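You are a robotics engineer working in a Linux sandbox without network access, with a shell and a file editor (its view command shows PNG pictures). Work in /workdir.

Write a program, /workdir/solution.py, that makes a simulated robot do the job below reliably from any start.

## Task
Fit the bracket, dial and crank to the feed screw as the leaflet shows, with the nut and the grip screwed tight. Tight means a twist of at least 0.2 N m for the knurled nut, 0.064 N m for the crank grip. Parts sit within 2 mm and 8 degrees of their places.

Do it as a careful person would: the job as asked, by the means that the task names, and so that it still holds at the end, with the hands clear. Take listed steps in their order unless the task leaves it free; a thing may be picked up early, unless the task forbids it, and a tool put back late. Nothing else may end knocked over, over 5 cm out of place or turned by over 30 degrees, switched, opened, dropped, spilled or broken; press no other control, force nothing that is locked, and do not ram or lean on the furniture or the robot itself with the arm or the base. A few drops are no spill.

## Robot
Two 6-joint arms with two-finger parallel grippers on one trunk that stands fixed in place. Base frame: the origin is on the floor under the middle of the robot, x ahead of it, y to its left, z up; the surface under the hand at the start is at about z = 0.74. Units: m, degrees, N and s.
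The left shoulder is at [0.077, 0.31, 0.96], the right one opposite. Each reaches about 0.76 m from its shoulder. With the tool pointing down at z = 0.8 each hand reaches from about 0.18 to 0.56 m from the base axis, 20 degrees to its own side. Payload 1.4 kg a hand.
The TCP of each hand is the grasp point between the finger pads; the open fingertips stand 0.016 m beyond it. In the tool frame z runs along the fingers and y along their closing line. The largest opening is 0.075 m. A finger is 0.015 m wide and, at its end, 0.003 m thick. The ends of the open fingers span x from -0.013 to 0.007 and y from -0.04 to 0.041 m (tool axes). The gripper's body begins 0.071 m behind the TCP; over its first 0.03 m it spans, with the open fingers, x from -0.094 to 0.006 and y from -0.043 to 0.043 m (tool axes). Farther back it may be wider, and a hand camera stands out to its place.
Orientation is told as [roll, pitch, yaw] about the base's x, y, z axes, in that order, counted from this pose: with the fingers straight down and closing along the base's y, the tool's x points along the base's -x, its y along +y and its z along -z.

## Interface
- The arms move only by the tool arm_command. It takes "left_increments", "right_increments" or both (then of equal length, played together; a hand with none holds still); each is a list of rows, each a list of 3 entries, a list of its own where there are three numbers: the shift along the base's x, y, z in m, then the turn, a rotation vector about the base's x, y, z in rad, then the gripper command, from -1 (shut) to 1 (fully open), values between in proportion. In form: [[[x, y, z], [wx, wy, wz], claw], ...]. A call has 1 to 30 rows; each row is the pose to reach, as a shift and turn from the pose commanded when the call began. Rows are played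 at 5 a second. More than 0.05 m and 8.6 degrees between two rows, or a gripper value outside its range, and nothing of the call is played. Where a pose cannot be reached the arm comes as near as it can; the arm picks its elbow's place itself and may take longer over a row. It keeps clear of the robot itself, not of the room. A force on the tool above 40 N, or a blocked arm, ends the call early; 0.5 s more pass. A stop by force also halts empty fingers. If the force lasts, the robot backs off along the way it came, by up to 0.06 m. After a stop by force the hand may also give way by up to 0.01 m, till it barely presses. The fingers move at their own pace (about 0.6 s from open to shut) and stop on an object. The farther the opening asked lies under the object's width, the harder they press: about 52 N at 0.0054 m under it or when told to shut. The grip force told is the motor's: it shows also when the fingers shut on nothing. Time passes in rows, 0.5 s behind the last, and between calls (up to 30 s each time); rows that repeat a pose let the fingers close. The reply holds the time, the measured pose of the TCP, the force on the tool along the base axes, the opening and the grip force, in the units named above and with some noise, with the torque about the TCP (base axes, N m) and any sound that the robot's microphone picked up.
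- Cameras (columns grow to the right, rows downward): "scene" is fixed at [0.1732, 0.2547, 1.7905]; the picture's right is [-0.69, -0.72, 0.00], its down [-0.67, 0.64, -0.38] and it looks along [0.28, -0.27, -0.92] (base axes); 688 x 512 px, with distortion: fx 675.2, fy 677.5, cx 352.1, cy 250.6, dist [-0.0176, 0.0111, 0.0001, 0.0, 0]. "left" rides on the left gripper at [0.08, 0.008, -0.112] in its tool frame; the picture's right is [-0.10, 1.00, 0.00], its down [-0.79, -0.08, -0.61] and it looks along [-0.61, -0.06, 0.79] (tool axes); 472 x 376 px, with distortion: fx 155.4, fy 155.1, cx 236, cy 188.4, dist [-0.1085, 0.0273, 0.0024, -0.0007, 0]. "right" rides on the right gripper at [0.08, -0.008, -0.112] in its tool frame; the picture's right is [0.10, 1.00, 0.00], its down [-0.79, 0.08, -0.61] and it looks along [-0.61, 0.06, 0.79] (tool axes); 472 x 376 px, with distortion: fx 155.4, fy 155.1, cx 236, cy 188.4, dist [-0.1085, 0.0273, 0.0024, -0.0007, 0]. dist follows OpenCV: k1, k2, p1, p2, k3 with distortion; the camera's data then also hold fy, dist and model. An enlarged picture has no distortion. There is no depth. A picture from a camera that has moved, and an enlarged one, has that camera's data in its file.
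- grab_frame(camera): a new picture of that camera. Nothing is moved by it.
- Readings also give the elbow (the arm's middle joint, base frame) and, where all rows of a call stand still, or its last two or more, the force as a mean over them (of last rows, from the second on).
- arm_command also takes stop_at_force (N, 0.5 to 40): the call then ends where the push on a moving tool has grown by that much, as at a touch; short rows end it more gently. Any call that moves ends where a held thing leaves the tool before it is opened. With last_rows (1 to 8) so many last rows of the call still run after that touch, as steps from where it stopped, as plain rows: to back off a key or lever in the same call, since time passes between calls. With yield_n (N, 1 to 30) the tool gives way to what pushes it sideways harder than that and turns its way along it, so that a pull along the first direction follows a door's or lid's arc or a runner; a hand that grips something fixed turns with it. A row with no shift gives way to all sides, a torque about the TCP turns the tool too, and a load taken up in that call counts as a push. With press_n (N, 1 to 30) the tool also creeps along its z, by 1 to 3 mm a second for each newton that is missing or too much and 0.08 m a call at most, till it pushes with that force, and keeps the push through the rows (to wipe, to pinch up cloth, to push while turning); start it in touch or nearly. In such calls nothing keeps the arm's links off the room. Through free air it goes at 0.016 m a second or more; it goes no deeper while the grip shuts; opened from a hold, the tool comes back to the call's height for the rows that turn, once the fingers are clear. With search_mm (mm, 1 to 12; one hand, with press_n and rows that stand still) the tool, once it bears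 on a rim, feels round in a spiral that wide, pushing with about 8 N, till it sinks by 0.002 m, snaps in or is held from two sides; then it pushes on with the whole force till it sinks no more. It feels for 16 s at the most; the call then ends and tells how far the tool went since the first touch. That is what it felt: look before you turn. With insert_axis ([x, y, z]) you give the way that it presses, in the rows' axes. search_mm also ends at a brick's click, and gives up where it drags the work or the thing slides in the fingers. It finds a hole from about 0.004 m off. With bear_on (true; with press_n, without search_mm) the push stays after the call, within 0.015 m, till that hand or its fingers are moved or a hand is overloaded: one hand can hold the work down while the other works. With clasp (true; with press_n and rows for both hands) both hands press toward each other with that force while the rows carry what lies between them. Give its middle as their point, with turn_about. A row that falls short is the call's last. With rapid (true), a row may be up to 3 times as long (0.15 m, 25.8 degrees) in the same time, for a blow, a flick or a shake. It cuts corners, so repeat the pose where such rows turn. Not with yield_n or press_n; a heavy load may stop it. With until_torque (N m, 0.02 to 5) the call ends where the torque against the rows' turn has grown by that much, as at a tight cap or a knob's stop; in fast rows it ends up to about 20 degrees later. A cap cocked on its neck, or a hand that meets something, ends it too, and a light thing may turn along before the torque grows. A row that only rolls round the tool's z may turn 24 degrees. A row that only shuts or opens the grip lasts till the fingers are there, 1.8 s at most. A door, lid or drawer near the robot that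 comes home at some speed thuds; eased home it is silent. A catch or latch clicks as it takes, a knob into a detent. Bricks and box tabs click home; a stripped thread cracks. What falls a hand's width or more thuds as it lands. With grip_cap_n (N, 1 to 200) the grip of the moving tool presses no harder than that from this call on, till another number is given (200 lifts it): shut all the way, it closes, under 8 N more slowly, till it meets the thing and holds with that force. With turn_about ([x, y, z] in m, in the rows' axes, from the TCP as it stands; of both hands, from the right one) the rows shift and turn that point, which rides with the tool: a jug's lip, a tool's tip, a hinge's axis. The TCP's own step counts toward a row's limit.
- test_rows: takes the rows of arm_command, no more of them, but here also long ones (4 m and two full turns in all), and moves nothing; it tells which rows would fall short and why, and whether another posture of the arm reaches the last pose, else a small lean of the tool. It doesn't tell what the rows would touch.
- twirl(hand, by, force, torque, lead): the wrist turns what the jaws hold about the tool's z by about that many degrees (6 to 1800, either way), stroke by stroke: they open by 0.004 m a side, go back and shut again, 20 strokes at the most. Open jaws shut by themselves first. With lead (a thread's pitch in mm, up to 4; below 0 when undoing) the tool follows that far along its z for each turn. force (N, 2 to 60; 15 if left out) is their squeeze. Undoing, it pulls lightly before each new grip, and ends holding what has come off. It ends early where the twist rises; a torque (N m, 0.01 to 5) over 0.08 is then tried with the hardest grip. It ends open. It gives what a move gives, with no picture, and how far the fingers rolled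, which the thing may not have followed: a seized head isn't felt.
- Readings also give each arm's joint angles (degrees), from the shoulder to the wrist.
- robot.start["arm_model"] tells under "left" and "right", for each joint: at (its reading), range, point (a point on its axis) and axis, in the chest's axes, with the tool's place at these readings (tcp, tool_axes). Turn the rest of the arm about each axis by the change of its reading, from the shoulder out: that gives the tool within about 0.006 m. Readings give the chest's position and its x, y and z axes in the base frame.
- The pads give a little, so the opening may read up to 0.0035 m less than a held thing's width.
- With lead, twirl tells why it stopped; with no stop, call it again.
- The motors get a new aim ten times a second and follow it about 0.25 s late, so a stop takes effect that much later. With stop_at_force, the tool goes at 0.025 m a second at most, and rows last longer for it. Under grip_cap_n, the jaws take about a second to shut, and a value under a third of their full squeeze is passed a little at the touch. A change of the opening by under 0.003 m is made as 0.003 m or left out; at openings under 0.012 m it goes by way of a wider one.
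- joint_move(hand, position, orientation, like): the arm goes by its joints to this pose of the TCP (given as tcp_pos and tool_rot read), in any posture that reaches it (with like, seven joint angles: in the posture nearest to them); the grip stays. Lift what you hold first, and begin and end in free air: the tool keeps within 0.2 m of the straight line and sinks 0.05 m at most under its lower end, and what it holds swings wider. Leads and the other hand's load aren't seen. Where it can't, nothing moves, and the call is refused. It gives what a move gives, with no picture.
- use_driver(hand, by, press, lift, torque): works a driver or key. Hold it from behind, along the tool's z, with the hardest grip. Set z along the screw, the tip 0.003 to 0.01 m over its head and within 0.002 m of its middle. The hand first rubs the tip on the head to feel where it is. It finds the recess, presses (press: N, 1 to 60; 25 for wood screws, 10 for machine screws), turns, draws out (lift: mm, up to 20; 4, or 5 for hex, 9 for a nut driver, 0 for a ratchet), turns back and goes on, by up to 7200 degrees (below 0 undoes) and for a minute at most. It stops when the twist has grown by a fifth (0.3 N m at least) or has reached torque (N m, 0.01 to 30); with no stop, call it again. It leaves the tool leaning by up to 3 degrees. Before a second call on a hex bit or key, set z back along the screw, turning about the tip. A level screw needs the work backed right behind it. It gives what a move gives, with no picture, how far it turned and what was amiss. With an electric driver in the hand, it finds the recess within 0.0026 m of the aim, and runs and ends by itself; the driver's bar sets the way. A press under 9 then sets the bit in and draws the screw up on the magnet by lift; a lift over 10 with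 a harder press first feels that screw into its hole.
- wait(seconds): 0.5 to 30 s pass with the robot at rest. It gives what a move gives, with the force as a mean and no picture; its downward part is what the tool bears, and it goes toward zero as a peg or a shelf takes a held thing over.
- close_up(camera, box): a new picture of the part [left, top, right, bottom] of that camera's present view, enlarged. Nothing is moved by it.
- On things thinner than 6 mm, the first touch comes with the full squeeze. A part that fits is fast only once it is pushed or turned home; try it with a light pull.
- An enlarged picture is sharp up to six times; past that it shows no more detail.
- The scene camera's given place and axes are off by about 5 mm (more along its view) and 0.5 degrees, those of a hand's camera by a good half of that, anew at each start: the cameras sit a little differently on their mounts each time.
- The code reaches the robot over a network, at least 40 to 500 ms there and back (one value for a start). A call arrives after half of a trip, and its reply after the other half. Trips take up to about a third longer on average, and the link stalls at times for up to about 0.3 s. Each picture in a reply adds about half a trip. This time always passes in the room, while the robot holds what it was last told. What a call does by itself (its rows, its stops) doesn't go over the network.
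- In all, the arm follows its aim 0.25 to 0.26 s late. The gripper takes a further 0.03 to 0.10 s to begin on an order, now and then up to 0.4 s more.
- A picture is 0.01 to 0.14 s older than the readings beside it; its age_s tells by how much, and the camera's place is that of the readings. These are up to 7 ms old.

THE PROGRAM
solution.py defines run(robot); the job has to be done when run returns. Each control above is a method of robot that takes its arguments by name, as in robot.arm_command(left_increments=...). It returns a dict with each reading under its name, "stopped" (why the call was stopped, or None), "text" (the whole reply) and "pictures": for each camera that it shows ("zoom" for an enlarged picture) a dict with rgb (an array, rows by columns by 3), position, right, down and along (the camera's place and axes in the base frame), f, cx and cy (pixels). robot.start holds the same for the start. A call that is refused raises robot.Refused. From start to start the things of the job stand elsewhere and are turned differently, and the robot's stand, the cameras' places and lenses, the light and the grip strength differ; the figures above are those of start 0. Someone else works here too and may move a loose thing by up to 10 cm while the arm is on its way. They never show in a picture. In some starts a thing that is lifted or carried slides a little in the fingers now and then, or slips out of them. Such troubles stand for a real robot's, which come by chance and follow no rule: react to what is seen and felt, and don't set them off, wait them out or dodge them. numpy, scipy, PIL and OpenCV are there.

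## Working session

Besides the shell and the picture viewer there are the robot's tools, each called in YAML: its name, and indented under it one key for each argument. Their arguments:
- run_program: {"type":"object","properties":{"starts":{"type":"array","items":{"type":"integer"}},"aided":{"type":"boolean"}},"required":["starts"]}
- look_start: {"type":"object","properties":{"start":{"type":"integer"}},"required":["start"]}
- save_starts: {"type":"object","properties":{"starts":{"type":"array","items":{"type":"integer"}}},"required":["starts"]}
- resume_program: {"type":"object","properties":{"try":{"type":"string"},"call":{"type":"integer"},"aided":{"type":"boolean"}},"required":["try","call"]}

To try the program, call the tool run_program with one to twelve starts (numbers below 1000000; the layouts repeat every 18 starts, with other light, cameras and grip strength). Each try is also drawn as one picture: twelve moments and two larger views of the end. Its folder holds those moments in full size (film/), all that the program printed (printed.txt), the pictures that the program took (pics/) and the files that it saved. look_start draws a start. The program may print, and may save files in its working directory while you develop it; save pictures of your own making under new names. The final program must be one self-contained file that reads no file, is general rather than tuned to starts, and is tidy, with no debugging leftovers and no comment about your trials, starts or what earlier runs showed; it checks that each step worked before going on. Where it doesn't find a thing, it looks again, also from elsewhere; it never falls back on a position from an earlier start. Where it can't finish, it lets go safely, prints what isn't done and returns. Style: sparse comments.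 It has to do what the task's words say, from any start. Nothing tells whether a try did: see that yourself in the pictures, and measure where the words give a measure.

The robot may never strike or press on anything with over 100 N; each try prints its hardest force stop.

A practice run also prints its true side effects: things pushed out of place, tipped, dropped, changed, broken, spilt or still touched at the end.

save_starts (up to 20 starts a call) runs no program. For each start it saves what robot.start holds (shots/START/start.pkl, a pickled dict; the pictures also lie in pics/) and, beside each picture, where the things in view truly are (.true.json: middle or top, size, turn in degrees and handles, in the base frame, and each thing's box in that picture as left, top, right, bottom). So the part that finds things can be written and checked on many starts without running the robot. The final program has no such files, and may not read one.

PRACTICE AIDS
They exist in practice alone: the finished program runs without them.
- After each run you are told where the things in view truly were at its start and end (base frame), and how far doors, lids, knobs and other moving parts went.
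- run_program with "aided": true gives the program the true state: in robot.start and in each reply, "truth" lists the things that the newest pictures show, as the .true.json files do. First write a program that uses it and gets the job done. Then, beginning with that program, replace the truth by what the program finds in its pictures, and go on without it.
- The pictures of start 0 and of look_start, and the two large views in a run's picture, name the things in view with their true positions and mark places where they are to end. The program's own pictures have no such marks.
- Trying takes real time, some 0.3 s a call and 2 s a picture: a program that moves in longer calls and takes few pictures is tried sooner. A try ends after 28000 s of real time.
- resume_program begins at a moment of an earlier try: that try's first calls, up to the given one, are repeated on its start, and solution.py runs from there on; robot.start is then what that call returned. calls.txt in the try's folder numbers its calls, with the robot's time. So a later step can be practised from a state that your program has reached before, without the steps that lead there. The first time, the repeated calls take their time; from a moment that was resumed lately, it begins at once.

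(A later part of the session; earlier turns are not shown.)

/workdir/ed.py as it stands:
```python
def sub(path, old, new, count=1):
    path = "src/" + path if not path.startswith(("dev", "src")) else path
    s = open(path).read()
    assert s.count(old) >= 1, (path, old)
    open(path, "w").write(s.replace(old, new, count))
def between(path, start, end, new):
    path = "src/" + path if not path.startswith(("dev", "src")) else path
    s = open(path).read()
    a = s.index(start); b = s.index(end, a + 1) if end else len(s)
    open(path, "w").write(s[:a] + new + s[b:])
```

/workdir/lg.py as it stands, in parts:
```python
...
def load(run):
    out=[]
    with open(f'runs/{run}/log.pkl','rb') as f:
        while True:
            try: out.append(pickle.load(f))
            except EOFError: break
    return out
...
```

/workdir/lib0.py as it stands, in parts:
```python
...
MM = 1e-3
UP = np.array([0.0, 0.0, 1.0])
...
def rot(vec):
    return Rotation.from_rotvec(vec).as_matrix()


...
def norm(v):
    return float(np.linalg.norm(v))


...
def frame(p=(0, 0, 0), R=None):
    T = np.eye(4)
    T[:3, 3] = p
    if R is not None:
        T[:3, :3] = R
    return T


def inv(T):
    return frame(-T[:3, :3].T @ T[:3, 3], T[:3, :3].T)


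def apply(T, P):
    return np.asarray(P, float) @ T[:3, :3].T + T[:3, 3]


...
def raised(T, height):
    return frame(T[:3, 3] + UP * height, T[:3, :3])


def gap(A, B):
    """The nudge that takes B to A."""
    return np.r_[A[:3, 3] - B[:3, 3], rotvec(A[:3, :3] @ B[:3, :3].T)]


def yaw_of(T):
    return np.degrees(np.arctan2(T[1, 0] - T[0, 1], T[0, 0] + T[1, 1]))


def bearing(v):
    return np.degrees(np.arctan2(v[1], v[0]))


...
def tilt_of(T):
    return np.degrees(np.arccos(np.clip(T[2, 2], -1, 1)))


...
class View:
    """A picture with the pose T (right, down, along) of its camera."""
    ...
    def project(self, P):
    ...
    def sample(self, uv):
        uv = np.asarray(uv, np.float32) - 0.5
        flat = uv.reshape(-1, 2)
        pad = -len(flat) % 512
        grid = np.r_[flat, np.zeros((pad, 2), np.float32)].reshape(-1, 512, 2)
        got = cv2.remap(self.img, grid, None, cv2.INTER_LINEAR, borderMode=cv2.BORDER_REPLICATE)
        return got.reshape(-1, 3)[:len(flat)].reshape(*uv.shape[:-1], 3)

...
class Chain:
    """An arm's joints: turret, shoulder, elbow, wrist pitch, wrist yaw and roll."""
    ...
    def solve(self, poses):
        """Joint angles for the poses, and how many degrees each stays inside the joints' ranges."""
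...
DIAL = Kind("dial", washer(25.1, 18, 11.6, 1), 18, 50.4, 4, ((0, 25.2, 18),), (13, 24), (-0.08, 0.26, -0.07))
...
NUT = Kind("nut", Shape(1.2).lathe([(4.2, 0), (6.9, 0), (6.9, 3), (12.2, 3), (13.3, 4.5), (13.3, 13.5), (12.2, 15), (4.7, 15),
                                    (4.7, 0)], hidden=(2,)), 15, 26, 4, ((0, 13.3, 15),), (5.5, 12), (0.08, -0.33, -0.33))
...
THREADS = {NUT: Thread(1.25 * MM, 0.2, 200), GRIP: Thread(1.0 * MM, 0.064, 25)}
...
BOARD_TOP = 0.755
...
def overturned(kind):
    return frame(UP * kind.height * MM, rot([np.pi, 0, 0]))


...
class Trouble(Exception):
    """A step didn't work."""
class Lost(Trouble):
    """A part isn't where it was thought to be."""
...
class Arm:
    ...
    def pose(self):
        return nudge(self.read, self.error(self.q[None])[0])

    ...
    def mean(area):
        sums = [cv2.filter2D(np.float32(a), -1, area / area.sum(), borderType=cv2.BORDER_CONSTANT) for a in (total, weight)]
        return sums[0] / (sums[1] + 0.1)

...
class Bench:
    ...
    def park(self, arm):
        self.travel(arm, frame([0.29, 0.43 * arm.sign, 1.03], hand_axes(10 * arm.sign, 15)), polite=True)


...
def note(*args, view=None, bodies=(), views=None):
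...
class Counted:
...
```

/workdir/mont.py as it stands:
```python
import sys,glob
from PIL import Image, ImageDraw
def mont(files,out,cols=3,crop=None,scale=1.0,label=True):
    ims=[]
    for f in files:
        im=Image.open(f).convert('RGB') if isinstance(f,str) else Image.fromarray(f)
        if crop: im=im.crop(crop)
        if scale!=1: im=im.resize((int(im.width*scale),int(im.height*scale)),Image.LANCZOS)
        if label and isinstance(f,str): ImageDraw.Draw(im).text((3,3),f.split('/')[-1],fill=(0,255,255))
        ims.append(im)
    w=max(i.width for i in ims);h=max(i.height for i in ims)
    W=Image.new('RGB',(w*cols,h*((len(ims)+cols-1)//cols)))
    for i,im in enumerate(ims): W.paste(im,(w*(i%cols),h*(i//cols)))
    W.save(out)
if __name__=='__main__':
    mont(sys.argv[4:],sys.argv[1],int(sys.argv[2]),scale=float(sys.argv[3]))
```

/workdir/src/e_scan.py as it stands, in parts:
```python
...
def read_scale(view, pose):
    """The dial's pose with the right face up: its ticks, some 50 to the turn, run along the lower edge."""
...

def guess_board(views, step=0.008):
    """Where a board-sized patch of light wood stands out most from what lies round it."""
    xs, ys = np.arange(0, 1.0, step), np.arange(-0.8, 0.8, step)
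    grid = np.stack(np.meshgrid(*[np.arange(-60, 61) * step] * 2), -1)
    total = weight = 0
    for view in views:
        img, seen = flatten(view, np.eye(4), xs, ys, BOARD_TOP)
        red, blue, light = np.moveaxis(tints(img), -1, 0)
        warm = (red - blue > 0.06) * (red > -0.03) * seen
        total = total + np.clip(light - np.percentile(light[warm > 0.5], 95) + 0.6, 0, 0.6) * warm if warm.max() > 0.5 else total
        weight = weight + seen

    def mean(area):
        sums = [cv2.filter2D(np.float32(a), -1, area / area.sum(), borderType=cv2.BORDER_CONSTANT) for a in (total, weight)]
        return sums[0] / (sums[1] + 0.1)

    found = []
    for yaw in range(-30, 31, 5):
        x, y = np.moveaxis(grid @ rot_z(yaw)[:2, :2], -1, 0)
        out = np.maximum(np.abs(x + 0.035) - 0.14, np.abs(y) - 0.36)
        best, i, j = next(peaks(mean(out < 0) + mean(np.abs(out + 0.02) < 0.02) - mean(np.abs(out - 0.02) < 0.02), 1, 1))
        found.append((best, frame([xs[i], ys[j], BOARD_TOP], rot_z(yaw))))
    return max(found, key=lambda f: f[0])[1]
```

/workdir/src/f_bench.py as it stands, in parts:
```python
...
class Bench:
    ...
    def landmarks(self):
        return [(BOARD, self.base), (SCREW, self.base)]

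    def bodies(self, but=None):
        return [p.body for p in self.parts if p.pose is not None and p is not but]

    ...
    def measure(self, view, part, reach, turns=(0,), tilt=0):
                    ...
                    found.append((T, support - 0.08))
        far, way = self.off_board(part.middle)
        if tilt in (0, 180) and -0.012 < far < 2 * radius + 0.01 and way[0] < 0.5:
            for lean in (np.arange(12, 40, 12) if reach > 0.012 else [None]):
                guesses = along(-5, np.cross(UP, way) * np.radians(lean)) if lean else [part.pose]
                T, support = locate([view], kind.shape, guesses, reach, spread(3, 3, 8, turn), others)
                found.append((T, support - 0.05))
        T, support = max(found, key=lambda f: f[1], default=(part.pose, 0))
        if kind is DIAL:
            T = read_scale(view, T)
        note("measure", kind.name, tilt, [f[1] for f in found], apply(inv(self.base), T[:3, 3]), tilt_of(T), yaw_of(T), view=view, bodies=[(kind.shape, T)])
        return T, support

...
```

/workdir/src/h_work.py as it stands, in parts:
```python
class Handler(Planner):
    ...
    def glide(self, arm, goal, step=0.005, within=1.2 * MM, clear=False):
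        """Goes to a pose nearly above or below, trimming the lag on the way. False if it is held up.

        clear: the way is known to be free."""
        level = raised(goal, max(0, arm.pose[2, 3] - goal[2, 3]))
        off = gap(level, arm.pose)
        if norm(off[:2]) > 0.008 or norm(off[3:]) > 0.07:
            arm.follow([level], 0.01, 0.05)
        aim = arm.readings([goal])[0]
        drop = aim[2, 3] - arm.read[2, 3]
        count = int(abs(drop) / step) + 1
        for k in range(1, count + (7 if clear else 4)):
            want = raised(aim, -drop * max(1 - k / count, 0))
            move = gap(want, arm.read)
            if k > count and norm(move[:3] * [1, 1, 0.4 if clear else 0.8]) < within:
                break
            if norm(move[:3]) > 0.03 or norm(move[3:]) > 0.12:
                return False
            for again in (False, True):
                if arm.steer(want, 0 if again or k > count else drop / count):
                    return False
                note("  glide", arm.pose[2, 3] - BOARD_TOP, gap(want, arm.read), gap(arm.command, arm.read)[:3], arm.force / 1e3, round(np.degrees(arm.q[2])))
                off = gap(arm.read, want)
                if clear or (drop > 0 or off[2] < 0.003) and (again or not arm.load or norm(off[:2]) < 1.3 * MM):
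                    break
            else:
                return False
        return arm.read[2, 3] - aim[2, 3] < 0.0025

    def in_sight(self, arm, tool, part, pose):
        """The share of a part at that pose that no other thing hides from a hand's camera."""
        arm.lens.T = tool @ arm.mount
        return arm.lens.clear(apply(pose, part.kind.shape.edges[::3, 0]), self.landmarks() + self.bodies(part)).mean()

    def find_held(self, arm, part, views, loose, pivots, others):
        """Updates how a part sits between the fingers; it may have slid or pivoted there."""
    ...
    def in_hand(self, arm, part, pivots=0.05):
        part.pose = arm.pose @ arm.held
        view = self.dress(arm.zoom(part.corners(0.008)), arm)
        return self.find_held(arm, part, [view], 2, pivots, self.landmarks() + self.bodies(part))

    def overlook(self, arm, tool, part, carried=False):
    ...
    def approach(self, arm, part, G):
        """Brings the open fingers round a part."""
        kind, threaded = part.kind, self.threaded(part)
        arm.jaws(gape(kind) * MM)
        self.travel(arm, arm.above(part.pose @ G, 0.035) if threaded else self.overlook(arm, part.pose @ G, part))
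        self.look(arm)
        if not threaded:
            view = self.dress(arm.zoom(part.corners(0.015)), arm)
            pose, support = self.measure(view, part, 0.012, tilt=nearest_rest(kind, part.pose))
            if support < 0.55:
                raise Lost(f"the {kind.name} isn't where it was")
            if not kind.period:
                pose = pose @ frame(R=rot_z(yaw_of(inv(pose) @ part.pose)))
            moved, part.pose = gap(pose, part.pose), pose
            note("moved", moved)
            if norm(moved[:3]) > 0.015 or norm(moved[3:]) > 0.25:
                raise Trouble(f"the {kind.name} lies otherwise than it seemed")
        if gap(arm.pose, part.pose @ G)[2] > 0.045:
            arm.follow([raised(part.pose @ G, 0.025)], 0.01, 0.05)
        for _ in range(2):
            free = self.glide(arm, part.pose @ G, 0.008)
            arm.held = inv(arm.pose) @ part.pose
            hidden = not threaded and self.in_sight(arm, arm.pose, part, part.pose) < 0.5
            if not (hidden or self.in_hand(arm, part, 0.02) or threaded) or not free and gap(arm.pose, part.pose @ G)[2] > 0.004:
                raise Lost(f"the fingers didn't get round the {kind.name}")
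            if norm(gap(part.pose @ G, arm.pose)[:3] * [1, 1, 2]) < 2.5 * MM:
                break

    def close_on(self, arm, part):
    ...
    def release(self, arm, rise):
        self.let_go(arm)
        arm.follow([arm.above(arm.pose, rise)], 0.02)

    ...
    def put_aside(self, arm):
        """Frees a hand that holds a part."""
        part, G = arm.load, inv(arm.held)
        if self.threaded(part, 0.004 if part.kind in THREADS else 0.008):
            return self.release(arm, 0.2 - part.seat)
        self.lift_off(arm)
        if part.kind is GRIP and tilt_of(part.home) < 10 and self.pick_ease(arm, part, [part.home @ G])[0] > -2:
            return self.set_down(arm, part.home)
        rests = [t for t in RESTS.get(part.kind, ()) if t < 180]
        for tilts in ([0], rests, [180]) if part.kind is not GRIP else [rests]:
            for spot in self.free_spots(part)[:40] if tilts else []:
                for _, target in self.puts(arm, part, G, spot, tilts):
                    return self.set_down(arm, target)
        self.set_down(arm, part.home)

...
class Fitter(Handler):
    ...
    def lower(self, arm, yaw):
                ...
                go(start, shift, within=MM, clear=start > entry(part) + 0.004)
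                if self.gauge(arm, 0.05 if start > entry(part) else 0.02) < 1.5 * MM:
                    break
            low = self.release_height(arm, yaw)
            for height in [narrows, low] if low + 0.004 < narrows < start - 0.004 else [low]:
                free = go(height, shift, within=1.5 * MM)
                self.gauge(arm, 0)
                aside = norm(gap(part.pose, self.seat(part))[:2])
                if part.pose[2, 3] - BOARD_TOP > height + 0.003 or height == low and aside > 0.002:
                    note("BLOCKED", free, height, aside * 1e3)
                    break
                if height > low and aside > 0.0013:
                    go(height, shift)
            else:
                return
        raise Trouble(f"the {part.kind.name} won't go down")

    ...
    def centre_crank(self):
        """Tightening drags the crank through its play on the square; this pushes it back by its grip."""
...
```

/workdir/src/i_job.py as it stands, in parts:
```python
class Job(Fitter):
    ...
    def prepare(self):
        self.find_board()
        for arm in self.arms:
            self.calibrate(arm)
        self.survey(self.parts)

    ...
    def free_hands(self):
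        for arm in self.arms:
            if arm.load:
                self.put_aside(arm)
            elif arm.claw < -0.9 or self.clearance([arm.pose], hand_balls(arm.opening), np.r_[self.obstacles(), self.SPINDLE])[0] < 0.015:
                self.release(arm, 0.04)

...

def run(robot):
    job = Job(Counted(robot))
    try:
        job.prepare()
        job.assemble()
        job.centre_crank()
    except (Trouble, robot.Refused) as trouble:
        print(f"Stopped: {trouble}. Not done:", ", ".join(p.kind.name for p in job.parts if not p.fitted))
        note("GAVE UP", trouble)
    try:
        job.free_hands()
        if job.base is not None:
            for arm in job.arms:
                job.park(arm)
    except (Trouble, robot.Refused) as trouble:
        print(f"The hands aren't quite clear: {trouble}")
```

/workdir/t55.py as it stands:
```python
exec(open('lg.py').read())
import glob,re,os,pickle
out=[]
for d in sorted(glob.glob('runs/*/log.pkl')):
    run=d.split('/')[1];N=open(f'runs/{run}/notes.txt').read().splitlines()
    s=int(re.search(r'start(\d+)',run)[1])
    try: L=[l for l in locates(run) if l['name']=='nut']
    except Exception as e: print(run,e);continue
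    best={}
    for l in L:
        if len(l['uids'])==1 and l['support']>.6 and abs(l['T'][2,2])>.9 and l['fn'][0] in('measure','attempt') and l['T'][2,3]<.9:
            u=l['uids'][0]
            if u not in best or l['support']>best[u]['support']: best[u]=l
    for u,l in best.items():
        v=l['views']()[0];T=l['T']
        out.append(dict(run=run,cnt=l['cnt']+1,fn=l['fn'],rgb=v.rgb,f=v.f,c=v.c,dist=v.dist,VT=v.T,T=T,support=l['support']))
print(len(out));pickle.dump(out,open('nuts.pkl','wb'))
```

```bash
cd /workdir && sed -i "s|;N=open(f'runs/{run}/notes.txt').read().splitlines()||" t55.py && time python t55.py 2>&1 | tail -5; cat > t56.py <<'E'
exec(open('lib0.py').read())
from mont import mont
D=pickle.load(open('nuts.pkl','rb'))
def mk(d):
    T=d['VT'];v=View(dict(rgb=d['rgb'],position=T[:3,3],right=T[:3,0],down=T[:3,1],along=T[:3,2],f=d['f'][0],fy=d['f'][1],cx=d['c'][0],cy=d['c'][1],dist=d['dist']));return v
FLIP=frame(UP*.018,rot([np.pi,0,0]))
def boss(view,pose):
    a=np.radians(bearing(apply(inv(pose),view.eye))+np.arange(-70,71,4))[:,None]
    r=np.arange(5.7,10.5,.3)
    P=np.stack(np.broadcast_arrays(r*np.cos(a),r*np.sin(a),15),-1)*MM
    light=np.log(view.sample(view.project(apply(pose,P))).mean(2)+8)
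    return np.median(np.abs(light[:,3:]-light[:,:-3]).max(1))
if __name__=='__main__':
  R=[]
  for d in D:
    v=mk(d);T=d['T'] if d['T'][2,2]>0 else d['T']@FLIP
    e=apply(inv(T),v.eye)-UP*.015;el=np.degrees(np.arctan2(e[2],norm(e[:2])))
    uv=v.project(apply(T,NUT.shape.edges[:,0]));c=uv.mean(0);r=max(np.ptp(uv,axis=0).max()*.65,20)
    im=cv2.warpAffine(v.rgb,np.array([[-50/r,0,50+c[0]*50/r],[0,-50/r,50+c[1]*50/r]]),(100,100),flags=cv2.INTER_AREA)
    b=boss(v,T);cv2.putText(im,f"{b:.2f} {el:.0f}",(2,11),0,.4,(0,255,255))
    if el>30: R.append((b,im))
  R.sort(key=lambda r:r[0]);print(len(R));mont([r[1] for r in R[-90:]],'m.png',15)
E
python t56.py
```

```text
62
21
real	0m1.716s
user	0m1.236s
sys	0m0.434s
```

View /workdir/m.png

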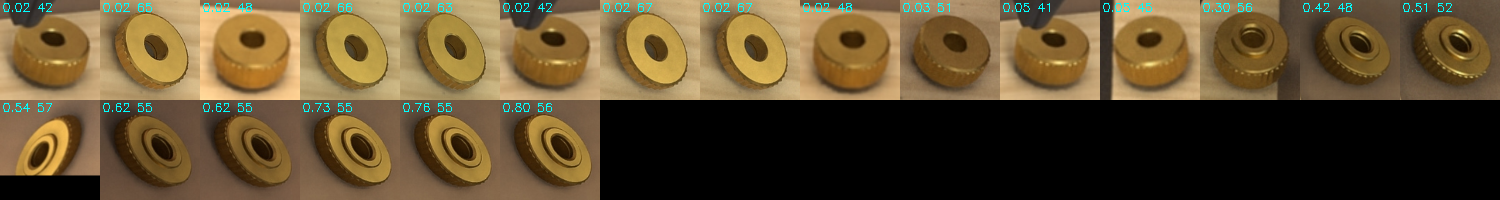

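```bash
cd /workdir && sed -i 's/if el>30/if el<=30/' t56.py && python t56.py
```

```text
41
```

View /workdir/m.png

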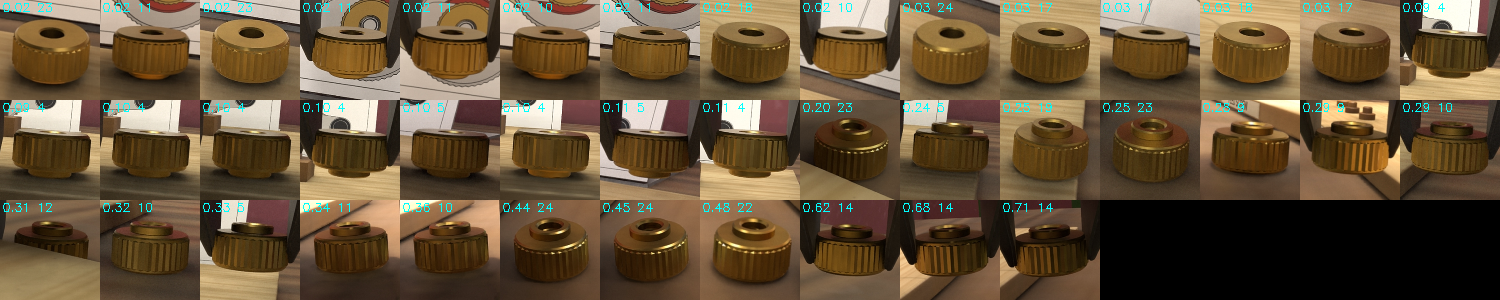

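```bash
cd /workdir && python - <<'E'
from ed import *
sub('src/e_scan.py','def guess_board','''def read_boss(view, pose):
    """The nut's pose with the right face up: the one round the hole is smooth, the other has a boss."""
    eye = apply(inv(pose), view.eye)
    top = eye[2] > 9 * MM
    level = 15 if top else 3
    slant = (eye[2] - level * MM) / norm(eye) * (1 if top else -1)
    a, r = np.radians(bearing(eye) + np.arange(-70, 71, 4))[:, None], np.arange(5.7, 10.5, 0.3)
    face = np.stack(np.broadcast_arrays(r * np.cos(a), r * np.sin(a), level), -1) * MM
    light = np.log(view.sample(view.project(apply(pose, face))).mean(2) + 8)
    step = np.median(np.abs(light[:, 3:] - light[:, :-3]).max(1))
    note("boss", top, slant, step)
    wrong = slant > 0.25 and step > 0.13 if top else slant > 0.1 and step < 0.08
    return raised(overturned(NUT), 3 * MM) if wrong else np.eye(4)


def guess_board''')
sub('src/e_scan.py','''    """The nut's pose with the right face up: the one round the hole is smooth, the other has a boss."""''','''    """The nut's pose with the right face up: one face is smooth, the other has a boss."""''')
sub('src/e_scan.py','return raised(overturned(NUT), 3 * MM) if wrong else np.eye(4)','return pose @ raised(overturned(NUT), 3 * MM) if wrong else pose')
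sub('src/f_bench.py','''        if kind is DIAL:
            T = read_scale(view, T)
''','''        if kind in FACES and support > 0.5:
            T = FACES[kind](view, T)
''')
sub('src/e_scan.py','def guess_board','''FACES = {DIAL: read_scale, NUT: read_boss}


def guess_board''')
sub('src/h_work.py','''        return self.find_held(arm, part, [view], 2, pivots, self.landmarks() + self.bodies(part))
''','''        seen = self.find_held(arm, part, [view], 2, pivots, self.landmarks() + self.bodies(part))
        if seen and part.kind is NUT and 45 < tilt_of(part.pose) < 135 and (pose := read_boss(view, part.pose)) is not part.pose:
            part.pose, arm.held = pose, inv(arm.pose) @ pose
            raise Trouble("the nut lies the other way round")
        return seen
''')
E
sh build.sh e0.py; cat > t57.py <<'E'
exec(open('lg.py').read())
import sys
L=[r for r in load(sys.argv[1]) if r[0]=='play'];a,b=map(int,sys.argv[2:4])
rb=type('R',(),{})();rb.start=pickle.load(open('shots/5/start.pkl','rb'));ch={s:Chain(rb.start,s) for s in('left','right')}
np.set_printoptions(precision=1,suppress=True,linewidth=200)
for r in L:
    if a<=r[1]<=b:
        _,cnt,fn,side,before,reads,hold,first,cmd,read,t,F,M,w,ld=r
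        q=np.degrees(ch[side].solve([cmd,read])[0])
        print(cnt,fn[:6],'qc',q[0],'err',q[0]-q[1],'w',round(w*1e3,1),'F',F)
E
python t57.py 049_start113 71 71 | cut -c1-150; python t57.py 049_start113 242 242 | cut -c1-150
```

```text
71 steer qc [27.1 42.5 66.8 26.7 87.4  3.3] err [ 0.3  1.  -1.3  2.6  0.2 -0.8] w 24.7 F [0.  0.6 2.4]
71 steer qc [27.1 42.5 68.4 25.1 87.4  3.3] err [ 0.3  0.9 -1.7  2.9  0.3 -0.8] w 24.7 F [ 2.7 -0.7  1.9]
71 steer qc [27.1 42.6 69.2 24.2 87.4  3.3] err [ 0.3  1.  -1.2  2.6  0.2 -0.9] w 24.7 F [-0.1  0.5  2.1]
71 steer qc [27.1 42.7 70.5 22.8 87.4  3.3] err [ 0.3  1.2 -1.5  3.   0.2 -0.8] w 24.7 F [-0.1  0.5  0.9]
71 steer qc [27.1 42.9 71.8 21.4 87.4  3.3] err [ 0.4  1.3 -1.6  3.4  0.3 -0.8] w 24.7 F [ 0.4 -0.7  2.2]
71 steer qc [27.1 43.  72.8 20.2 87.4  3.3] err [ 0.3  1.2 -1.5  3.5  0.3 -0.8] w 24.7 F [-0.1  0.6  1.8]
71 steer qc [27.1 43.1 73.8 19.1 87.4  3.3] err [ 0.3  1.1 -1.4  3.5  0.3 -0.8] w 24.7 F [ 0.4 -0.5  2.7]
71 steer qc [27.1 43.2 74.8 18.  87.4  3.3] err [ 0.3  1.1 -1.1  3.3  0.2 -0.9] w 24.7 F [-0.1  0.1  2.9]
71 steer qc [27.1 43.4 75.6 17.  87.4  3.3] err [ 0.4  1.  -1.1  3.5  0.2 -0.8] w 24.7 F [-1.3 -0.1  1.8]
71 steer qc [27.1 43.6 76.5 16.  87.4  3.3] err [ 0.3  1.  -1.3  3.8  0.3 -0.9] w 24.7 F [0.7 0.2 2.4]
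71 steer qc [27.1 43.8 77.2 15.  87.4  3.3] err [ 0.3  1.2 -1.4  3.9  0.3 -0.9] w 24.7 F [-0.3 -0.7  2.8]
71 steer qc [27.  43.8 77.2 15.  87.3  3.2] err [ 0.2  1.1 -1.6  4.2  0.2 -0.9] w 24.7 F [1.  0.1 2.5]
71 steer qc [27.  43.8 77.3 14.9 87.3  3.2] err [ 0.2  1.1 -1.4  4.1  0.2 -1. ] w 24.7 F [ 1.1 -0.9  2.6]
71 steer qc [27.  43.7 77.3 14.9 87.3  3.2] err [ 0.2  1.1 -1.4  4.1  0.2 -1. ] w 24.7 F [ 1.  -0.6  1.6]
242 steer qc [ 39.   48.8  63.9  23.6 140.1  39.2] err [ 0.3 -0.5 -0.6  1.  -0.9 -0.6] w 46.5 F [ 5.5 -4.2  1.2]
242 steer qc [ 39.2  49.1  62.6  24.8 140.3  39.4] err [ 0.2 -0.3 -1.1  1.6 -0.9 -0.4] w 46.5 F [-1.7  3.7 -1.7]
242 jaws qc [ 39.2  49.1  62.6  24.8 140.3  39.4] err [ 0.3 -0.4 -0.6  0.4 -1.6 -0.4] w 35.1 F [ 0.2  3.1 -2.1]
242 jaws qc [ 39.2  49.1  62.6  24.8 140.3  39.4] err [ 0.3 -0.3 -0.6  0.7 -1.5 -0.5] w 49.1 F [-3.   3.6 -0.4]
242 follow qc [ 38.9  48.4  55.8  32.4 141.9  39.9] err [ 0.2 -0.5 -0.5  1.4 -0.2 -0.5] w 49.1 F [ 0.3  0.5 -1.9]
242 jaws qc [ 38.9  48.4  55.8  32.4 141.9  39.9] err [ 0.2 -0.2 -0.7  0.8 -0.2 -0.6] w 40.0 F [ 6.1 -5.2  1.1]
```

```bash
cd /workdir && grep -n "PLAN\|#4[0-9]\|#5[0-9]" runs/049_start113/notes.txt | grep "held\|PLAN" | cut -c1-120 | head -12; python t57.py 049_start113 45 47 | cut -c1-120 | awk 'NR%3==0' | head -14; N=runs/049_start113/notes.txt; awk '/PLAN thrust race  left 11.9 pitch 45.0 -20/{f=1} f&&/PLAN hub/{exit} f' $N | grep "held\|TRUE thrust race \[.* 1[0-9][0-9]\|inspect" | cut -c1-120 | sed -n '9,22p'
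```

```text
54:7s PLAN thrust race  left 11.5 pitch 52.0 -20.0
121:8s held 0.725 [0.1 -0.6 -1.1 -0.0 0.0 0.0] at [-0.8 -0.3 92.2] 0.136 #39 #40
131:10s PLAN bracket  left 11.3 pitch 52.0 -37.4
141:10s held 0.770 [0.4 -0.2 0.4 0.0 0.1 0.0] at [-140.1 16.2 0.4] 0.073 #46
143:10s held 0.812 [-0.0 -0.9 -0.4 0.2 0.3 0.0] at [-145.0 18.0 27.5] 1.851 #47
154:11s held 0.796 [-1.4 0.2 -0.9 -0.0 -0.1 0.0] at [-10.6 -0.1 194.5] 2.696 #50 #51
164:11s held 0.781 [0.0 -0.4 -0.5 -0.0 0.1 -0.0] at [-1.2 0.1 185.0] 2.319 #52 #53
176:11s held 0.720 [1.1 2.1 -1.1 0.0 0.0 0.0] at [0.3 2.4 169.3] 0.218 #54 #55
202:11s held 0.811 [0.9 -1.4 1.8 -0.0 -0.0 0.0] at [0.1 0.2 103.9] 1.461 #57 #58
211:12s PLAN thrust race  left 11.9 pitch 45.0 -20.0
464:18s PLAN thrust race  left 11.9 pitch 45.0 -30.4
489:19s PLAN hub  left 11.5 pitch 52.0 -0.000
45 steer qc [ 32.8  33.8 125.9 -28.4  86.2   1.2] err [ 0.  -0.  -0.  -0.5  0.1  0.3] w 58.0 F [-2.2  2.   2.7]
46 follow qc [ 32.9  29.  125.1 -22.5  86.2   1. ] err [ 0.1 -0.6 -0.1 -0.6  0.2  0.2] w 43.7 F [ 0.2 -0.1 -6.3]
13s    TRUE thrust race [-0.0 0.0 96.0] foot/top [92.0 101.0] tilt 0 yaw -110.0
13s    TRUE thrust race [-1.0 1.0 177.0] foot/top [172.0 182.0] tilt 2 yaw -101.0
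14s held 0.874 [0.2 0.6 0.5 -0.0 -0.0 -0.0] at [-0.0 0.3 121.4] 3.833 #73 #74
14s    TRUE thrust race [-1.0 0.0 97.0] foot/top [92.0 101.0] tilt 0 yaw -110.0
14s    TRUE thrust race [-1.0 0.0 126.0] foot/top [120.0 132.0] tilt 4 yaw -101.0
14s held 0.913 [0.6 -0.3 -1.2 -0.1 -0.2 0.0] at [-0.2 0.4 133.0] 3.635 #75 #76
14s    TRUE thrust race [-1.0 1.0 97.0] foot/top [92.0 101.0] tilt 1 yaw -110.0
14s    TRUE thrust race [-2.0 1.0 138.0] foot/top [132.0 143.0] tilt 4 yaw -101.0
14s held 0.876 [0.2 0.4 1.0 -0.0 -0.0 0.0] at [-0.0 0.4 133.0] 3.693 #77 #78
14s    TRUE thrust race [-1.0 0.0 97.0] foot/top [92.0 101.0] tilt 0 yaw -110.0
14s    TRUE thrust race [-1.0 1.0 138.0] foot/top [132.0 143.0] tilt 4 yaw -101.0
14s held 0.832 [-0.3 -0.5 -1.7 -0.0 -0.1 0.0] at [-0.3 0.3 143.8] 3.455 #79 #80
14s    TRUE thrust race [-1.0 1.0 97.0] foot/top [92.0 101.0] tilt 1 yaw -110.0
14s    TRUE thrust race [-2.0 1.0 149.0] foot/top [143.0 154.0] tilt 3 yaw -101.0
```

```bash
cd /workdir && D=runs/049_start113/dbg; python mont.py m.png 4 0.6 $D/070.jpg $D/071.jpg $D/072.jpg $D/073.jpg
```

```text
(no output)
```

View /workdir/m.png

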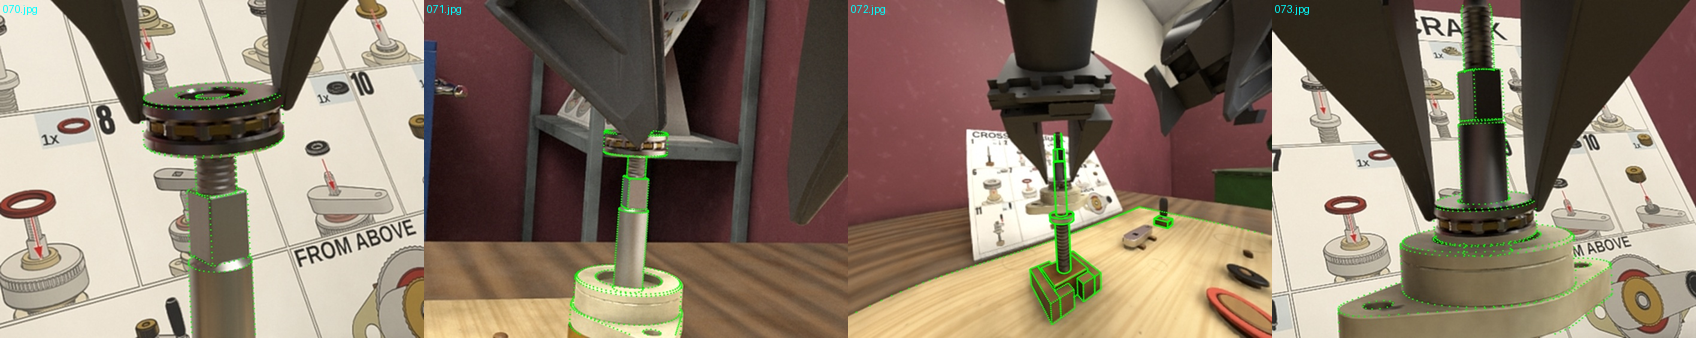

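```bash
cd /workdir && python - <<'E'
from ed import *
sub('src/h_work.py','''            for again in (False, True):
''','''            for again in range(4):
''')
sub('src/h_work.py','''                    break
            else:
                return False
        return arm.read''','''                    break
                if again == 3 or again and gap(arm.read, arm.command)[2] > 0.006:
                    return False
        return arm.read''')
sub('src/h_work.py','''        for _ in range(2):
            free = self.glide(arm, part.pose @ G, 0.008)
            arm.held = inv(arm.pose) @ part.pose
            hidden = not threaded and self.in_sight(arm, arm.pose, part, part.pose) < 0.5
            if not (hidden or self.in_hand(arm, part, 0.02) or threaded) or not free and gap(arm.pose, part.pose @ G)[2] > 0.004:
                raise Lost(f"the fingers didn't get round the {kind.name}")
            if norm(gap(part.pose @ G, arm.pose)[:3] * [1, 1, 2]) < 2.5 * MM:
                break
''','''        for again in (False, True):
            free = self.glide(arm, part.pose @ G, 0.008)
            arm.held = inv(arm.pose) @ part.pose
            hidden = not threaded and self.in_sight(arm, arm.pose, part, part.pose) < 0.5
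            seen = hidden or self.in_hand(arm, part, 0.02) or threaded
            off = gap(arm.pose, part.pose @ G)[:3]
            if not seen or again and not free and off[2] > 0.004:
                raise Lost(f"the fingers didn't get round the {kind.name}")
            if norm(off * [1, 1, 2]) < 2.5 * MM:
                break
''')
sub('src/h_work.py','''            return self.release(arm, 0.2 - part.seat)
''','''            part.lost = True
            return self.release(arm, 0.2 - part.seat)
''')
sub('src/h_work.py','''                if part.pose[2, 3] - BOARD_TOP > height + 0.003 or height == low and aside > 0.002:''','''                slack = 0.006 if tries and part.kind not in THREADS else 0.003
                if part.pose[2, 3] - BOARD_TOP > height + slack or height == low and aside > 0.002:''')
sub('src/i_job.py','''

def run(robot):''','''
    def finish(self):
        for again in (False, True):
            try:
                return self.centre_crank()
            except (Trouble, self.robot.Refused) as trouble:
                note("TROUBLE", trouble)
                if again:
                    raise Trouble(f"the crank isn't straight on its square, as {trouble}")
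                self.free_hands()

    def withdraw(self):
        if self.base is not None:
            self.free_hands()
            for arm in self.arms:
                self.park(arm)


def run(robot):''')
between('src/i_job.py','''        job.centre_crank()
    except (Trouble, robot.Refused) as trouble:
        print(f"Stopped''',None,'''        job.finish()
    except (Trouble, robot.Refused) as trouble:
        print(f"Stopped: {trouble}. Not fitted:", ", ".join(p.kind.name for p in job.parts if not p.fitted) or "none")
        note("GAVE UP", trouble)
    try:
        job.withdraw()
    except (Trouble, robot.Refused) as trouble:
        print(f"The hands aren't quite clear: {trouble}")
''')
E
cat > e41.py <<'E'


def run(robot):
    job = Job(Counted(robot))
    job.prepare()
    for p in job.parts:
        note("PART", p.kind.name, None if p.pose is None else (p.middle, tilt_of(p.pose), yaw_of(p.pose)))
    print("missing", [p.kind.name for p in job.parts if p.pose is None], "calls", job.robot.n, "inverted", [p.kind.name for p in job.parts if p.pose is not None and tilt_of(p.pose) > 45])
E
sh build.sh e41.py; tail -30 src/i_job.py | head -20
```

```text
    def finish(self):
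        for again in (False, True):
            try:
                return self.centre_crank()
            except (Trouble, self.robot.Refused) as trouble:
                note("TROUBLE", trouble)
                if again:
                    raise Trouble(f"the crank isn't straight on its square, as {trouble}")
                self.free_hands()

    def withdraw(self):
        if self.base is not None:
            self.free_hands()
            for arm in self.arms:
                self.park(arm)


def run(robot):
    job = Job(Counted(robot))
    try:
```

run_program:
  starts: [100,3,227,237,219,208]

```text
start 100: the program ran to its end; ended at 69 s after 42 calls; force stops 0; side effects: none; picture: runs/052_start100/film.png
truly, at the start (base frame, m): thrust race middle [0.465, 0.025, 0.766], turned -90.0 degrees; thrust race middle [0.465, 0.085, 0.766], turned -90.0 degrees; screw bracket middle [0.395, -0.065, 0.761], turned 95.0 degrees; dial hub middle [0.599, 0.207, 0.768], turned -16.0 degrees; graduated dial middle [0.503, 0.201, 0.764], turned 172.0 degrees; fibre washer middle [0.465, -0.195, 0.764], turned -90.0 degrees; crank arm middle [0.58, -0.249, 0.768], turned -90.0 degrees; black washer middle [0.465, -0.26, 0.764], turned -90.0 degrees; knurled nut middle [0.528, -0.477, 0.747], turned 59.0 degrees; crank grip middle [0.58, -0.355, 0.788], turned -90.0 degrees
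truly, at the end (base frame, m): thrust race middle [0.465, 0.025, 0.766], turned -90.0 degrees; thrust race middle [0.465, 0.085, 0.766], turned -90.0 degrees; screw bracket middle [0.395, -0.065, 0.761], turned 95.0 degrees; dial hub middle [0.599, 0.207, 0.768], turned -16.0 degrees; graduated dial middle [0.503, 0.201, 0.764], turned 172.0 degrees; fibre washer middle [0.465, -0.195, 0.764], turned -90.0 degrees; crank arm middle [0.58, -0.249, 0.768], turned -90.0 degrees; black washer middle [0.465, -0.26, 0.764], turned -90.0 degrees; knurled nut middle [0.528, -0.477, 0.747], turned 59.0 degrees; crank grip middle [0.58, -0.355, 0.788], turned -90.0 degrees; feed screw middle [0.58, -0.085, 0.845], turned -90.0 degrees; feed screw board middle [0.545, -0.085, 0.758], turned -90.0 degrees; leaflet middle [0.851, -0.06, 0.873], turned -80.0 degrees
missing [] calls 42 inverted ['nut']

start 3: the program ran to its end; ended at 102 s after 62 calls; force stops 0; side effects: none; picture: runs/052_start3/film.png
truly, at the start (base frame, m): thrust race middle [0.415, 0.025, 0.766], turned -90.0 degrees; thrust race middle [0.415, 0.085, 0.766], turned -90.0 degrees; screw bracket middle [0.596, 0.159, 0.765], turned 15.0 degrees; dial hub middle [0.435, 0.239, 0.768], turned -86.0 degrees; graduated dial middle [0.569, 0.253, 0.764], turned 137.0 degrees; fibre washer middle [0.415, -0.195, 0.764], turned -90.0 degrees; crank arm middle [0.53, -0.249, 0.768], turned -90.0 degrees; black washer middle [0.415, -0.26, 0.764], turned -90.0 degrees; knurled nut middle [0.627, -0.343, 0.763], turned -45.0 degrees; crank grip middle [0.53, -0.355, 0.788], turned -90.0 degrees
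truly, at the end (base frame, m): thrust race middle [0.415, 0.025, 0.766], turned -90.0 degrees; thrust race middle [0.415, 0.085, 0.766], turned -90.0 degrees; screw bracket middle [0.596, 0.159, 0.765], turned 15.0 degrees; dial hub middle [0.435, 0.239, 0.768], turned -86.0 degrees; graduated dial middle [0.569, 0.253, 0.764], turned 137.0 degrees; fibre washer middle [0.415, -0.195, 0.764], turned -90.0 degrees; crank arm middle [0.53, -0.249, 0.768], turned -90.0 degrees; black washer middle [0.415, -0.26, 0.764], turned -90.0 degrees; knurled nut middle [0.627, -0.343, 0.763], turned -45.0 degrees; crank grip middle [0.53, -0.355, 0.788], turned -90.0 degrees; feed screw middle [0.53, -0.085, 0.845], turned -90.0 degrees; feed screw board middle [0.495, -0.085, 0.758], turned -90.0 degrees; leaflet middle [0.793, -0.151, 0.873], turned -83.0 degrees
missing [] calls 62 inverted []

start 227: the program ran to its end; ended at 59 s after 38 calls; force stops 0; side effects: none; picture: runs/052_start227/film.png
truly, at the start (base frame, m): thrust race middle [0.415, 0.025, 0.766], turned -90.0 degrees; thrust race middle [0.415, 0.085, 0.766], turned -90.0 degrees; screw bracket middle [0.38, 0.252, 0.765], turned 77.0 degrees; dial hub middle [0.547, 0.222, 0.768], turned -138.0 degrees; graduated dial middle [0.463, 0.26, 0.764], turned 149.0 degrees; fibre washer middle [0.415, -0.195, 0.764], turned -90.0 degrees; crank arm middle [0.53, -0.249, 0.768], turned -90.0 degrees; black washer middle [0.415, -0.26, 0.764], turned -90.0 degrees; knurled nut middle [0.36, -0.071, 0.763], turned -27.0 degrees; crank grip middle [0.53, -0.355, 0.788], turned -90.0 degrees; feed screw middle [0.53, -0.085, 0.845], turned -90.0 degrees; feed screw board middle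 [0.495, -0.085, 0.758], turned -90.0 degrees
truly, at the end (base frame, m): thrust race middle [0.415, 0.025, 0.766], turned -90.0 degrees; thrust race middle [0.415, 0.085, 0.766], turned -90.0 degrees; screw bracket middle [0.38, 0.252, 0.765], turned 77.0 degrees; dial hub middle [0.547, 0.222, 0.768], turned -138.0 degrees; graduated dial middle [0.463, 0.26, 0.764], turned 149.0 degrees; fibre washer middle [0.415, -0.195, 0.764], turned -90.0 degrees; crank arm middle [0.53, -0.249, 0.768], turned -90.0 degrees; black washer middle [0.415, -0.26, 0.764], turned -90.0 degrees; knurled nut middle [0.36, -0.071, 0.763], turned -27.0 degrees; crank grip middle [0.53, -0.355, 0.788], turned -90.0 degrees; feed screw middle [0.53, -0.085, 0.845], turned -90.0 degrees; feed screw board middle [0.495, -0.085, 0.758], turned -90.0 degrees; leaflet middle [0.781, -0.152, 0.873], turned -94.0 degrees
missing [] calls 38 inverted []

start 237: the program ran to its end; ended at 76 s after 56 calls; force stops 0; side effects: none; picture: runs/052_start237/film.png
truly, at the start (base frame, m): thrust race middle [0.415, 0.025, 0.766], turned -90.0 degrees; thrust race middle [0.415, 0.085, 0.766], turned -90.0 degrees; screw bracket middle [0.596, 0.159, 0.765], turned 15.0 degrees; dial hub middle [0.435, 0.239, 0.768], turned -86.0 degrees; graduated dial middle [0.569, 0.253, 0.764], turned 137.0 degrees; fibre washer middle [0.415, -0.195, 0.764], turned -90.0 degrees; crank arm middle [0.53, -0.249, 0.768], turned -90.0 degrees; black washer middle [0.415, -0.26, 0.764], turned -90.0 degrees; knurled nut middle [0.627, -0.343, 0.763], turned -45.0 degrees; crank grip middle [0.53, -0.355, 0.788], turned -90.0 degrees
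truly, at the end (base frame, m): thrust race middle [0.415, 0.025, 0.766], turned -90.0 degrees; thrust race middle [0.415, 0.085, 0.766], turned -90.0 degrees; screw bracket middle [0.596, 0.159, 0.765], turned 15.0 degrees; dial hub middle [0.435, 0.239, 0.768], turned -86.0 degrees; graduated dial middle [0.569, 0.253, 0.764], turned 137.0 degrees; fibre washer middle [0.415, -0.195, 0.764], turned -90.0 degrees; crank arm middle [0.53, -0.249, 0.768], turned -90.0 degrees; black washer middle [0.415, -0.26, 0.764], turned -90.0 degrees; knurled nut middle [0.627, -0.343, 0.763], turned -45.0 degrees; crank grip middle [0.53, -0.355, 0.788], turned -90.0 degrees; feed screw middle [0.53, -0.085, 0.845], turned -90.0 degrees; feed screw board middle [0.495, -0.085, 0.758], turned -90.0 degrees; leaflet middle [0.793, -0.151, 0.873], turned -83.0 degrees
missing [] calls 56 inverted []

start 219: the program ran to its end; ended at 105 s after 61 calls; force stops 0; side effects: none; picture: runs/052_start219/film.png
truly, at the start (base frame, m): thrust race middle [0.415, 0.025, 0.766], turned -90.0 degrees; thrust race middle [0.415, 0.085, 0.766], turned -90.0 degrees; screw bracket middle [0.596, 0.159, 0.765], turned 15.0 degrees; dial hub middle [0.435, 0.239, 0.768], turned -86.0 degrees; graduated dial middle [0.569, 0.253, 0.764], turned 137.0 degrees; fibre washer middle [0.415, -0.195, 0.764], turned -90.0 degrees; crank arm middle [0.53, -0.249, 0.768], turned -90.0 degrees; black washer middle [0.415, -0.26, 0.764], turned -90.0 degrees; knurled nut middle [0.627, -0.343, 0.763], turned -45.0 degrees; crank grip middle [0.53, -0.355, 0.788], turned -90.0 degrees
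truly, at the end (base frame, m): thrust race middle [0.415, 0.025, 0.766], turned -90.0 degrees; thrust race middle [0.415, 0.085, 0.766], turned -90.0 degrees; screw bracket middle [0.596, 0.159, 0.765], turned 15.0 degrees; dial hub middle [0.435, 0.239, 0.768], turned -86.0 degrees; graduated dial middle [0.569, 0.253, 0.764], turned 137.0 degrees; fibre washer middle [0.415, -0.195, 0.764], turned -90.0 degrees; crank arm middle [0.53, -0.249, 0.768], turned -90.0 degrees; black washer middle [0.415, -0.26, 0.764], turned -90.0 degrees; knurled nut middle [0.627, -0.343, 0.763], turned -45.0 degrees; crank grip middle [0.53, -0.355, 0.788], turned -90.0 degrees; feed screw middle [0.53, -0.085, 0.845], turned -90.0 degrees; feed screw board middle [0.495, -0.085, 0.758], turned -90.0 degrees; leaflet middle [0.793, -0.151, 0.873], turned -83.0 degrees
missing [] calls 61 inverted []

start 208: the program ran to its end; ended at 107 s after 72 calls; force stops 0; side effects: none; picture: runs/052_start208/film.png
truly, at the start (base frame, m): thrust race middle [0.465, 0.025, 0.766], turned -90.0 degrees; thrust race middle [0.465, 0.085, 0.766], turned -90.0 degrees; screw bracket middle [0.395, -0.065, 0.761], turned 95.0 degrees; dial hub middle [0.599, 0.207, 0.768], turned -16.0 degrees; graduated dial middle [0.503, 0.201, 0.764], turned 172.0 degrees; fibre washer middle [0.465, -0.195, 0.764], turned -90.0 degrees; crank arm middle [0.58, -0.249, 0.768], turned -90.0 degrees; black washer middle [0.465, -0.26, 0.764], turned -90.0 degrees; knurled nut middle [0.528, -0.477, 0.747], turned 59.0 degrees; crank grip middle [0.58, -0.355, 0.788], turned -90.0 degrees
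truly, at the end (base frame, m): thrust race middle [0.465, 0.025, 0.766], turned -90.0 degrees; thrust race middle [0.465, 0.085, 0.766], turned -90.0 degrees; screw bracket middle [0.395, -0.065, 0.761], turned 95.0 degrees; dial hub middle [0.599, 0.207, 0.768], turned -16.0 degrees; graduated dial middle [0.503, 0.201, 0.764], turned 172.0 degrees; fibre washer middle [0.465, -0.195, 0.764], turned -90.0 degrees; crank arm middle [0.58, -0.249, 0.768], turned -90.0 degrees; black washer middle [0.465, -0.26, 0.764], turned -90.0 degrees; knurled nut middle [0.528, -0.477, 0.747], turned 59.0 degrees; crank grip middle [0.58, -0.355, 0.788], turned -90.0 degrees; feed screw middle [0.58, -0.085, 0.845], turned -90.0 degrees; feed screw board middle [0.545, -0.085, 0.758], turned -90.0 degrees; leaflet middle [0.851, -0.06, 0.873], turned -80.0 degrees
missing [] calls 72 inverted ['nut']
```

```bash
cd /workdir; for s in 100 3 227 237 219 208; do echo -n "$s: "; grep " spot " runs/052_start$s/notes.txt | awk '{n=NF; k=substr($3,1,3); printf "%s %.2f/%.2f/%.2f, ", k,$(n-3),$(n-2),$(n-1)}'; echo; done; grep -h "boss" runs/052_*/notes.txt | awk '{printf "%s/%s ", $4,$5}'
```

```text
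100: dia 0.59/0.88/0.68, thr 0.55/0.82/0.69, thr 0.51/0.85/0.67, bra 0.41/0.77/1.00, hub 0.41/0.24/0.44, hub 0.40/0.91/0.55, cra 0.23/0.50/0.76, cra 0.23/0.48/0.74, cra 0.22/0.57/0.76, fib 0.57/0.88/0.56, bla 0.53/0.80/0.42, nut 0.44/0.69/0.66, cra 0.32/0.87/0.75, gri 0.26/0.52/0.81, gri 0.25/0.39/0.64, gri 0.23/0.42/0.86, gri 0.20/0.28/0.15, gri 0.23/0.68/0.32, 
3: thr 0.83/0.90/0.96, thr 0.73/0.85/0.81, hub 0.71/0.90/0.89, bra 0.55/0.80/0.88, dia 0.36/0.34/0.93, bla 0.36/0.48/0.85, bla 0.32/0.43/0.95, dia 0.31/0.28/0.48, dia 0.30/0.08/0.74, bla 0.30/0.50/0.65, cra 0.27/0.31/0.92, cra 0.25/0.27/0.92, gri 0.25/0.39/0.58, bla 0.75/0.79/0.67, fib 0.73/0.92/0.65, cra 0.40/0.87/0.95, nut 0.33/0.92/0.54, dia 0.34/0.31/0.98, gri 0.23/0.46/0.74, gri 0.22/0.48/0.70, gri 0.33/0.76/0.52, dia 0.35/0.27/0.89, dia 0.30/0.90/0.18, 
227: thr 0.85/0.85/0.92, bra 0.81/0.78/1.00, thr 0.78/0.85/0.85, bla 0.69/0.35/0.73, dia 0.63/0.84/0.62, hub 0.42/0.43/0.24, nut 0.38/0.93/0.24, bla 0.29/0.13/0.72, gri 0.19/0.25/0.06, bla 0.84/0.80/0.69, fib 0.75/0.87/0.66, cra 0.38/0.89/0.93, hub 0.36/0.91/0.31, gri 0.28/0.69/0.46, 
237: thr 0.92/0.83/0.93, thr 0.90/0.81/0.91, hub 0.71/0.88/0.90, bra 0.66/0.78/0.93, dia 0.35/0.28/0.85, bla 0.33/0.44/0.64, bla 0.30/0.41/0.60, bla 0.30/0.36/0.81, bla 0.29/0.42/0.77, gri 0.27/0.36/0.42, gri 0.25/0.34/0.11, fib 0.66/0.86/0.68, bla 0.40/0.81/0.28, cra 0.28/0.89/0.61, gri 0.20/0.39/0.79, dia 0.37/0.31/0.84, dia 0.28/0.35/0.83, gri 0.26/0.33/0.62, gri 0.34/0.34/0.38, gri 0.25/0.37/0.41, gri 0.24/0.48/0.60, dia 0.28/0.80/0.24, gri 0.19/0.19/0.48, gri 0.17/0.12/0.35, nut 0.36/0.91/0.58, gri 0.26/0.77/0.36, 
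219: thr 0.88/0.92/0.97, thr 0.80/0.85/0.90, bra 0.58/0.81/0.83, hub 0.55/0.91/0.67, bla 0.40/0.51/0.61, dia 0.34/0.30/0.95, dia 0.31/0.17/0.50, dia 0.31/0.20/0.88, cra 0.27/0.46/0.88, cra 0.24/0.36/0.89, gri 0.23/0.19/0.04, gri 0.21/0.12/0.03, bla 0.76/0.86/0.69, fib 0.62/0.90/0.60, cra 0.40/0.86/0.93, nut 0.36/0.90/0.61, gri 0.25/0.47/0.87, gri 0.19/0.46/0.76, dia 0.33/0.15/0.98, gri 0.31/0.80/0.42, dia 0.35/0.28/0.72, dia 0.32/0.86/0.27, 
208: dia 0.79/0.85/0.97, thr 0.74/0.78/0.93, thr 0.65/0.80/0.88, bra 0.39/0.81/0.59, bla 0.29/0.46/0.57, gri 0.24/0.35/0.57, cra 0.20/0.50/0.55, cra 0.20/0.57/0.61, gri 0.18/0.24/0.69, fib 0.53/0.84/0.52, nut 0.36/0.73/0.38, gri 0.18/0.36/0.14, cra 0.16/0.88/0.36, hub 0.44/0.92/0.48, bla 0.32/0.44/0.58, bla 0.30/0.32/0.61, bla 0.28/0.35/0.79, gri 0.23/0.39/0.54, gri 0.20/0.35/0.58, gri 0.18/0.39/0.65, bla 0.28/0.36/0.51, bla 0.30/0.81/0.23, gri 0.24/0.35/0.04, gri 0.21/0.29/0.47, gri 0.24/0.50/0.35, gri 0.23/0.46/0.56, gri 0.22/0.28/0.52, gri 0.22/0.44/0.57, gri 0.18/0.17/0.62, gri 0.19/0.68/0.25, 
0.756/0.333 0.784/0.339 0.765/0.352 0.794/0.371 0.665/0.036 0.686/0.025 0.789/0.021 0.824/0.023 0.700/0.018 0.726/0.018 0.663/0.023 0.684/0.022 
```

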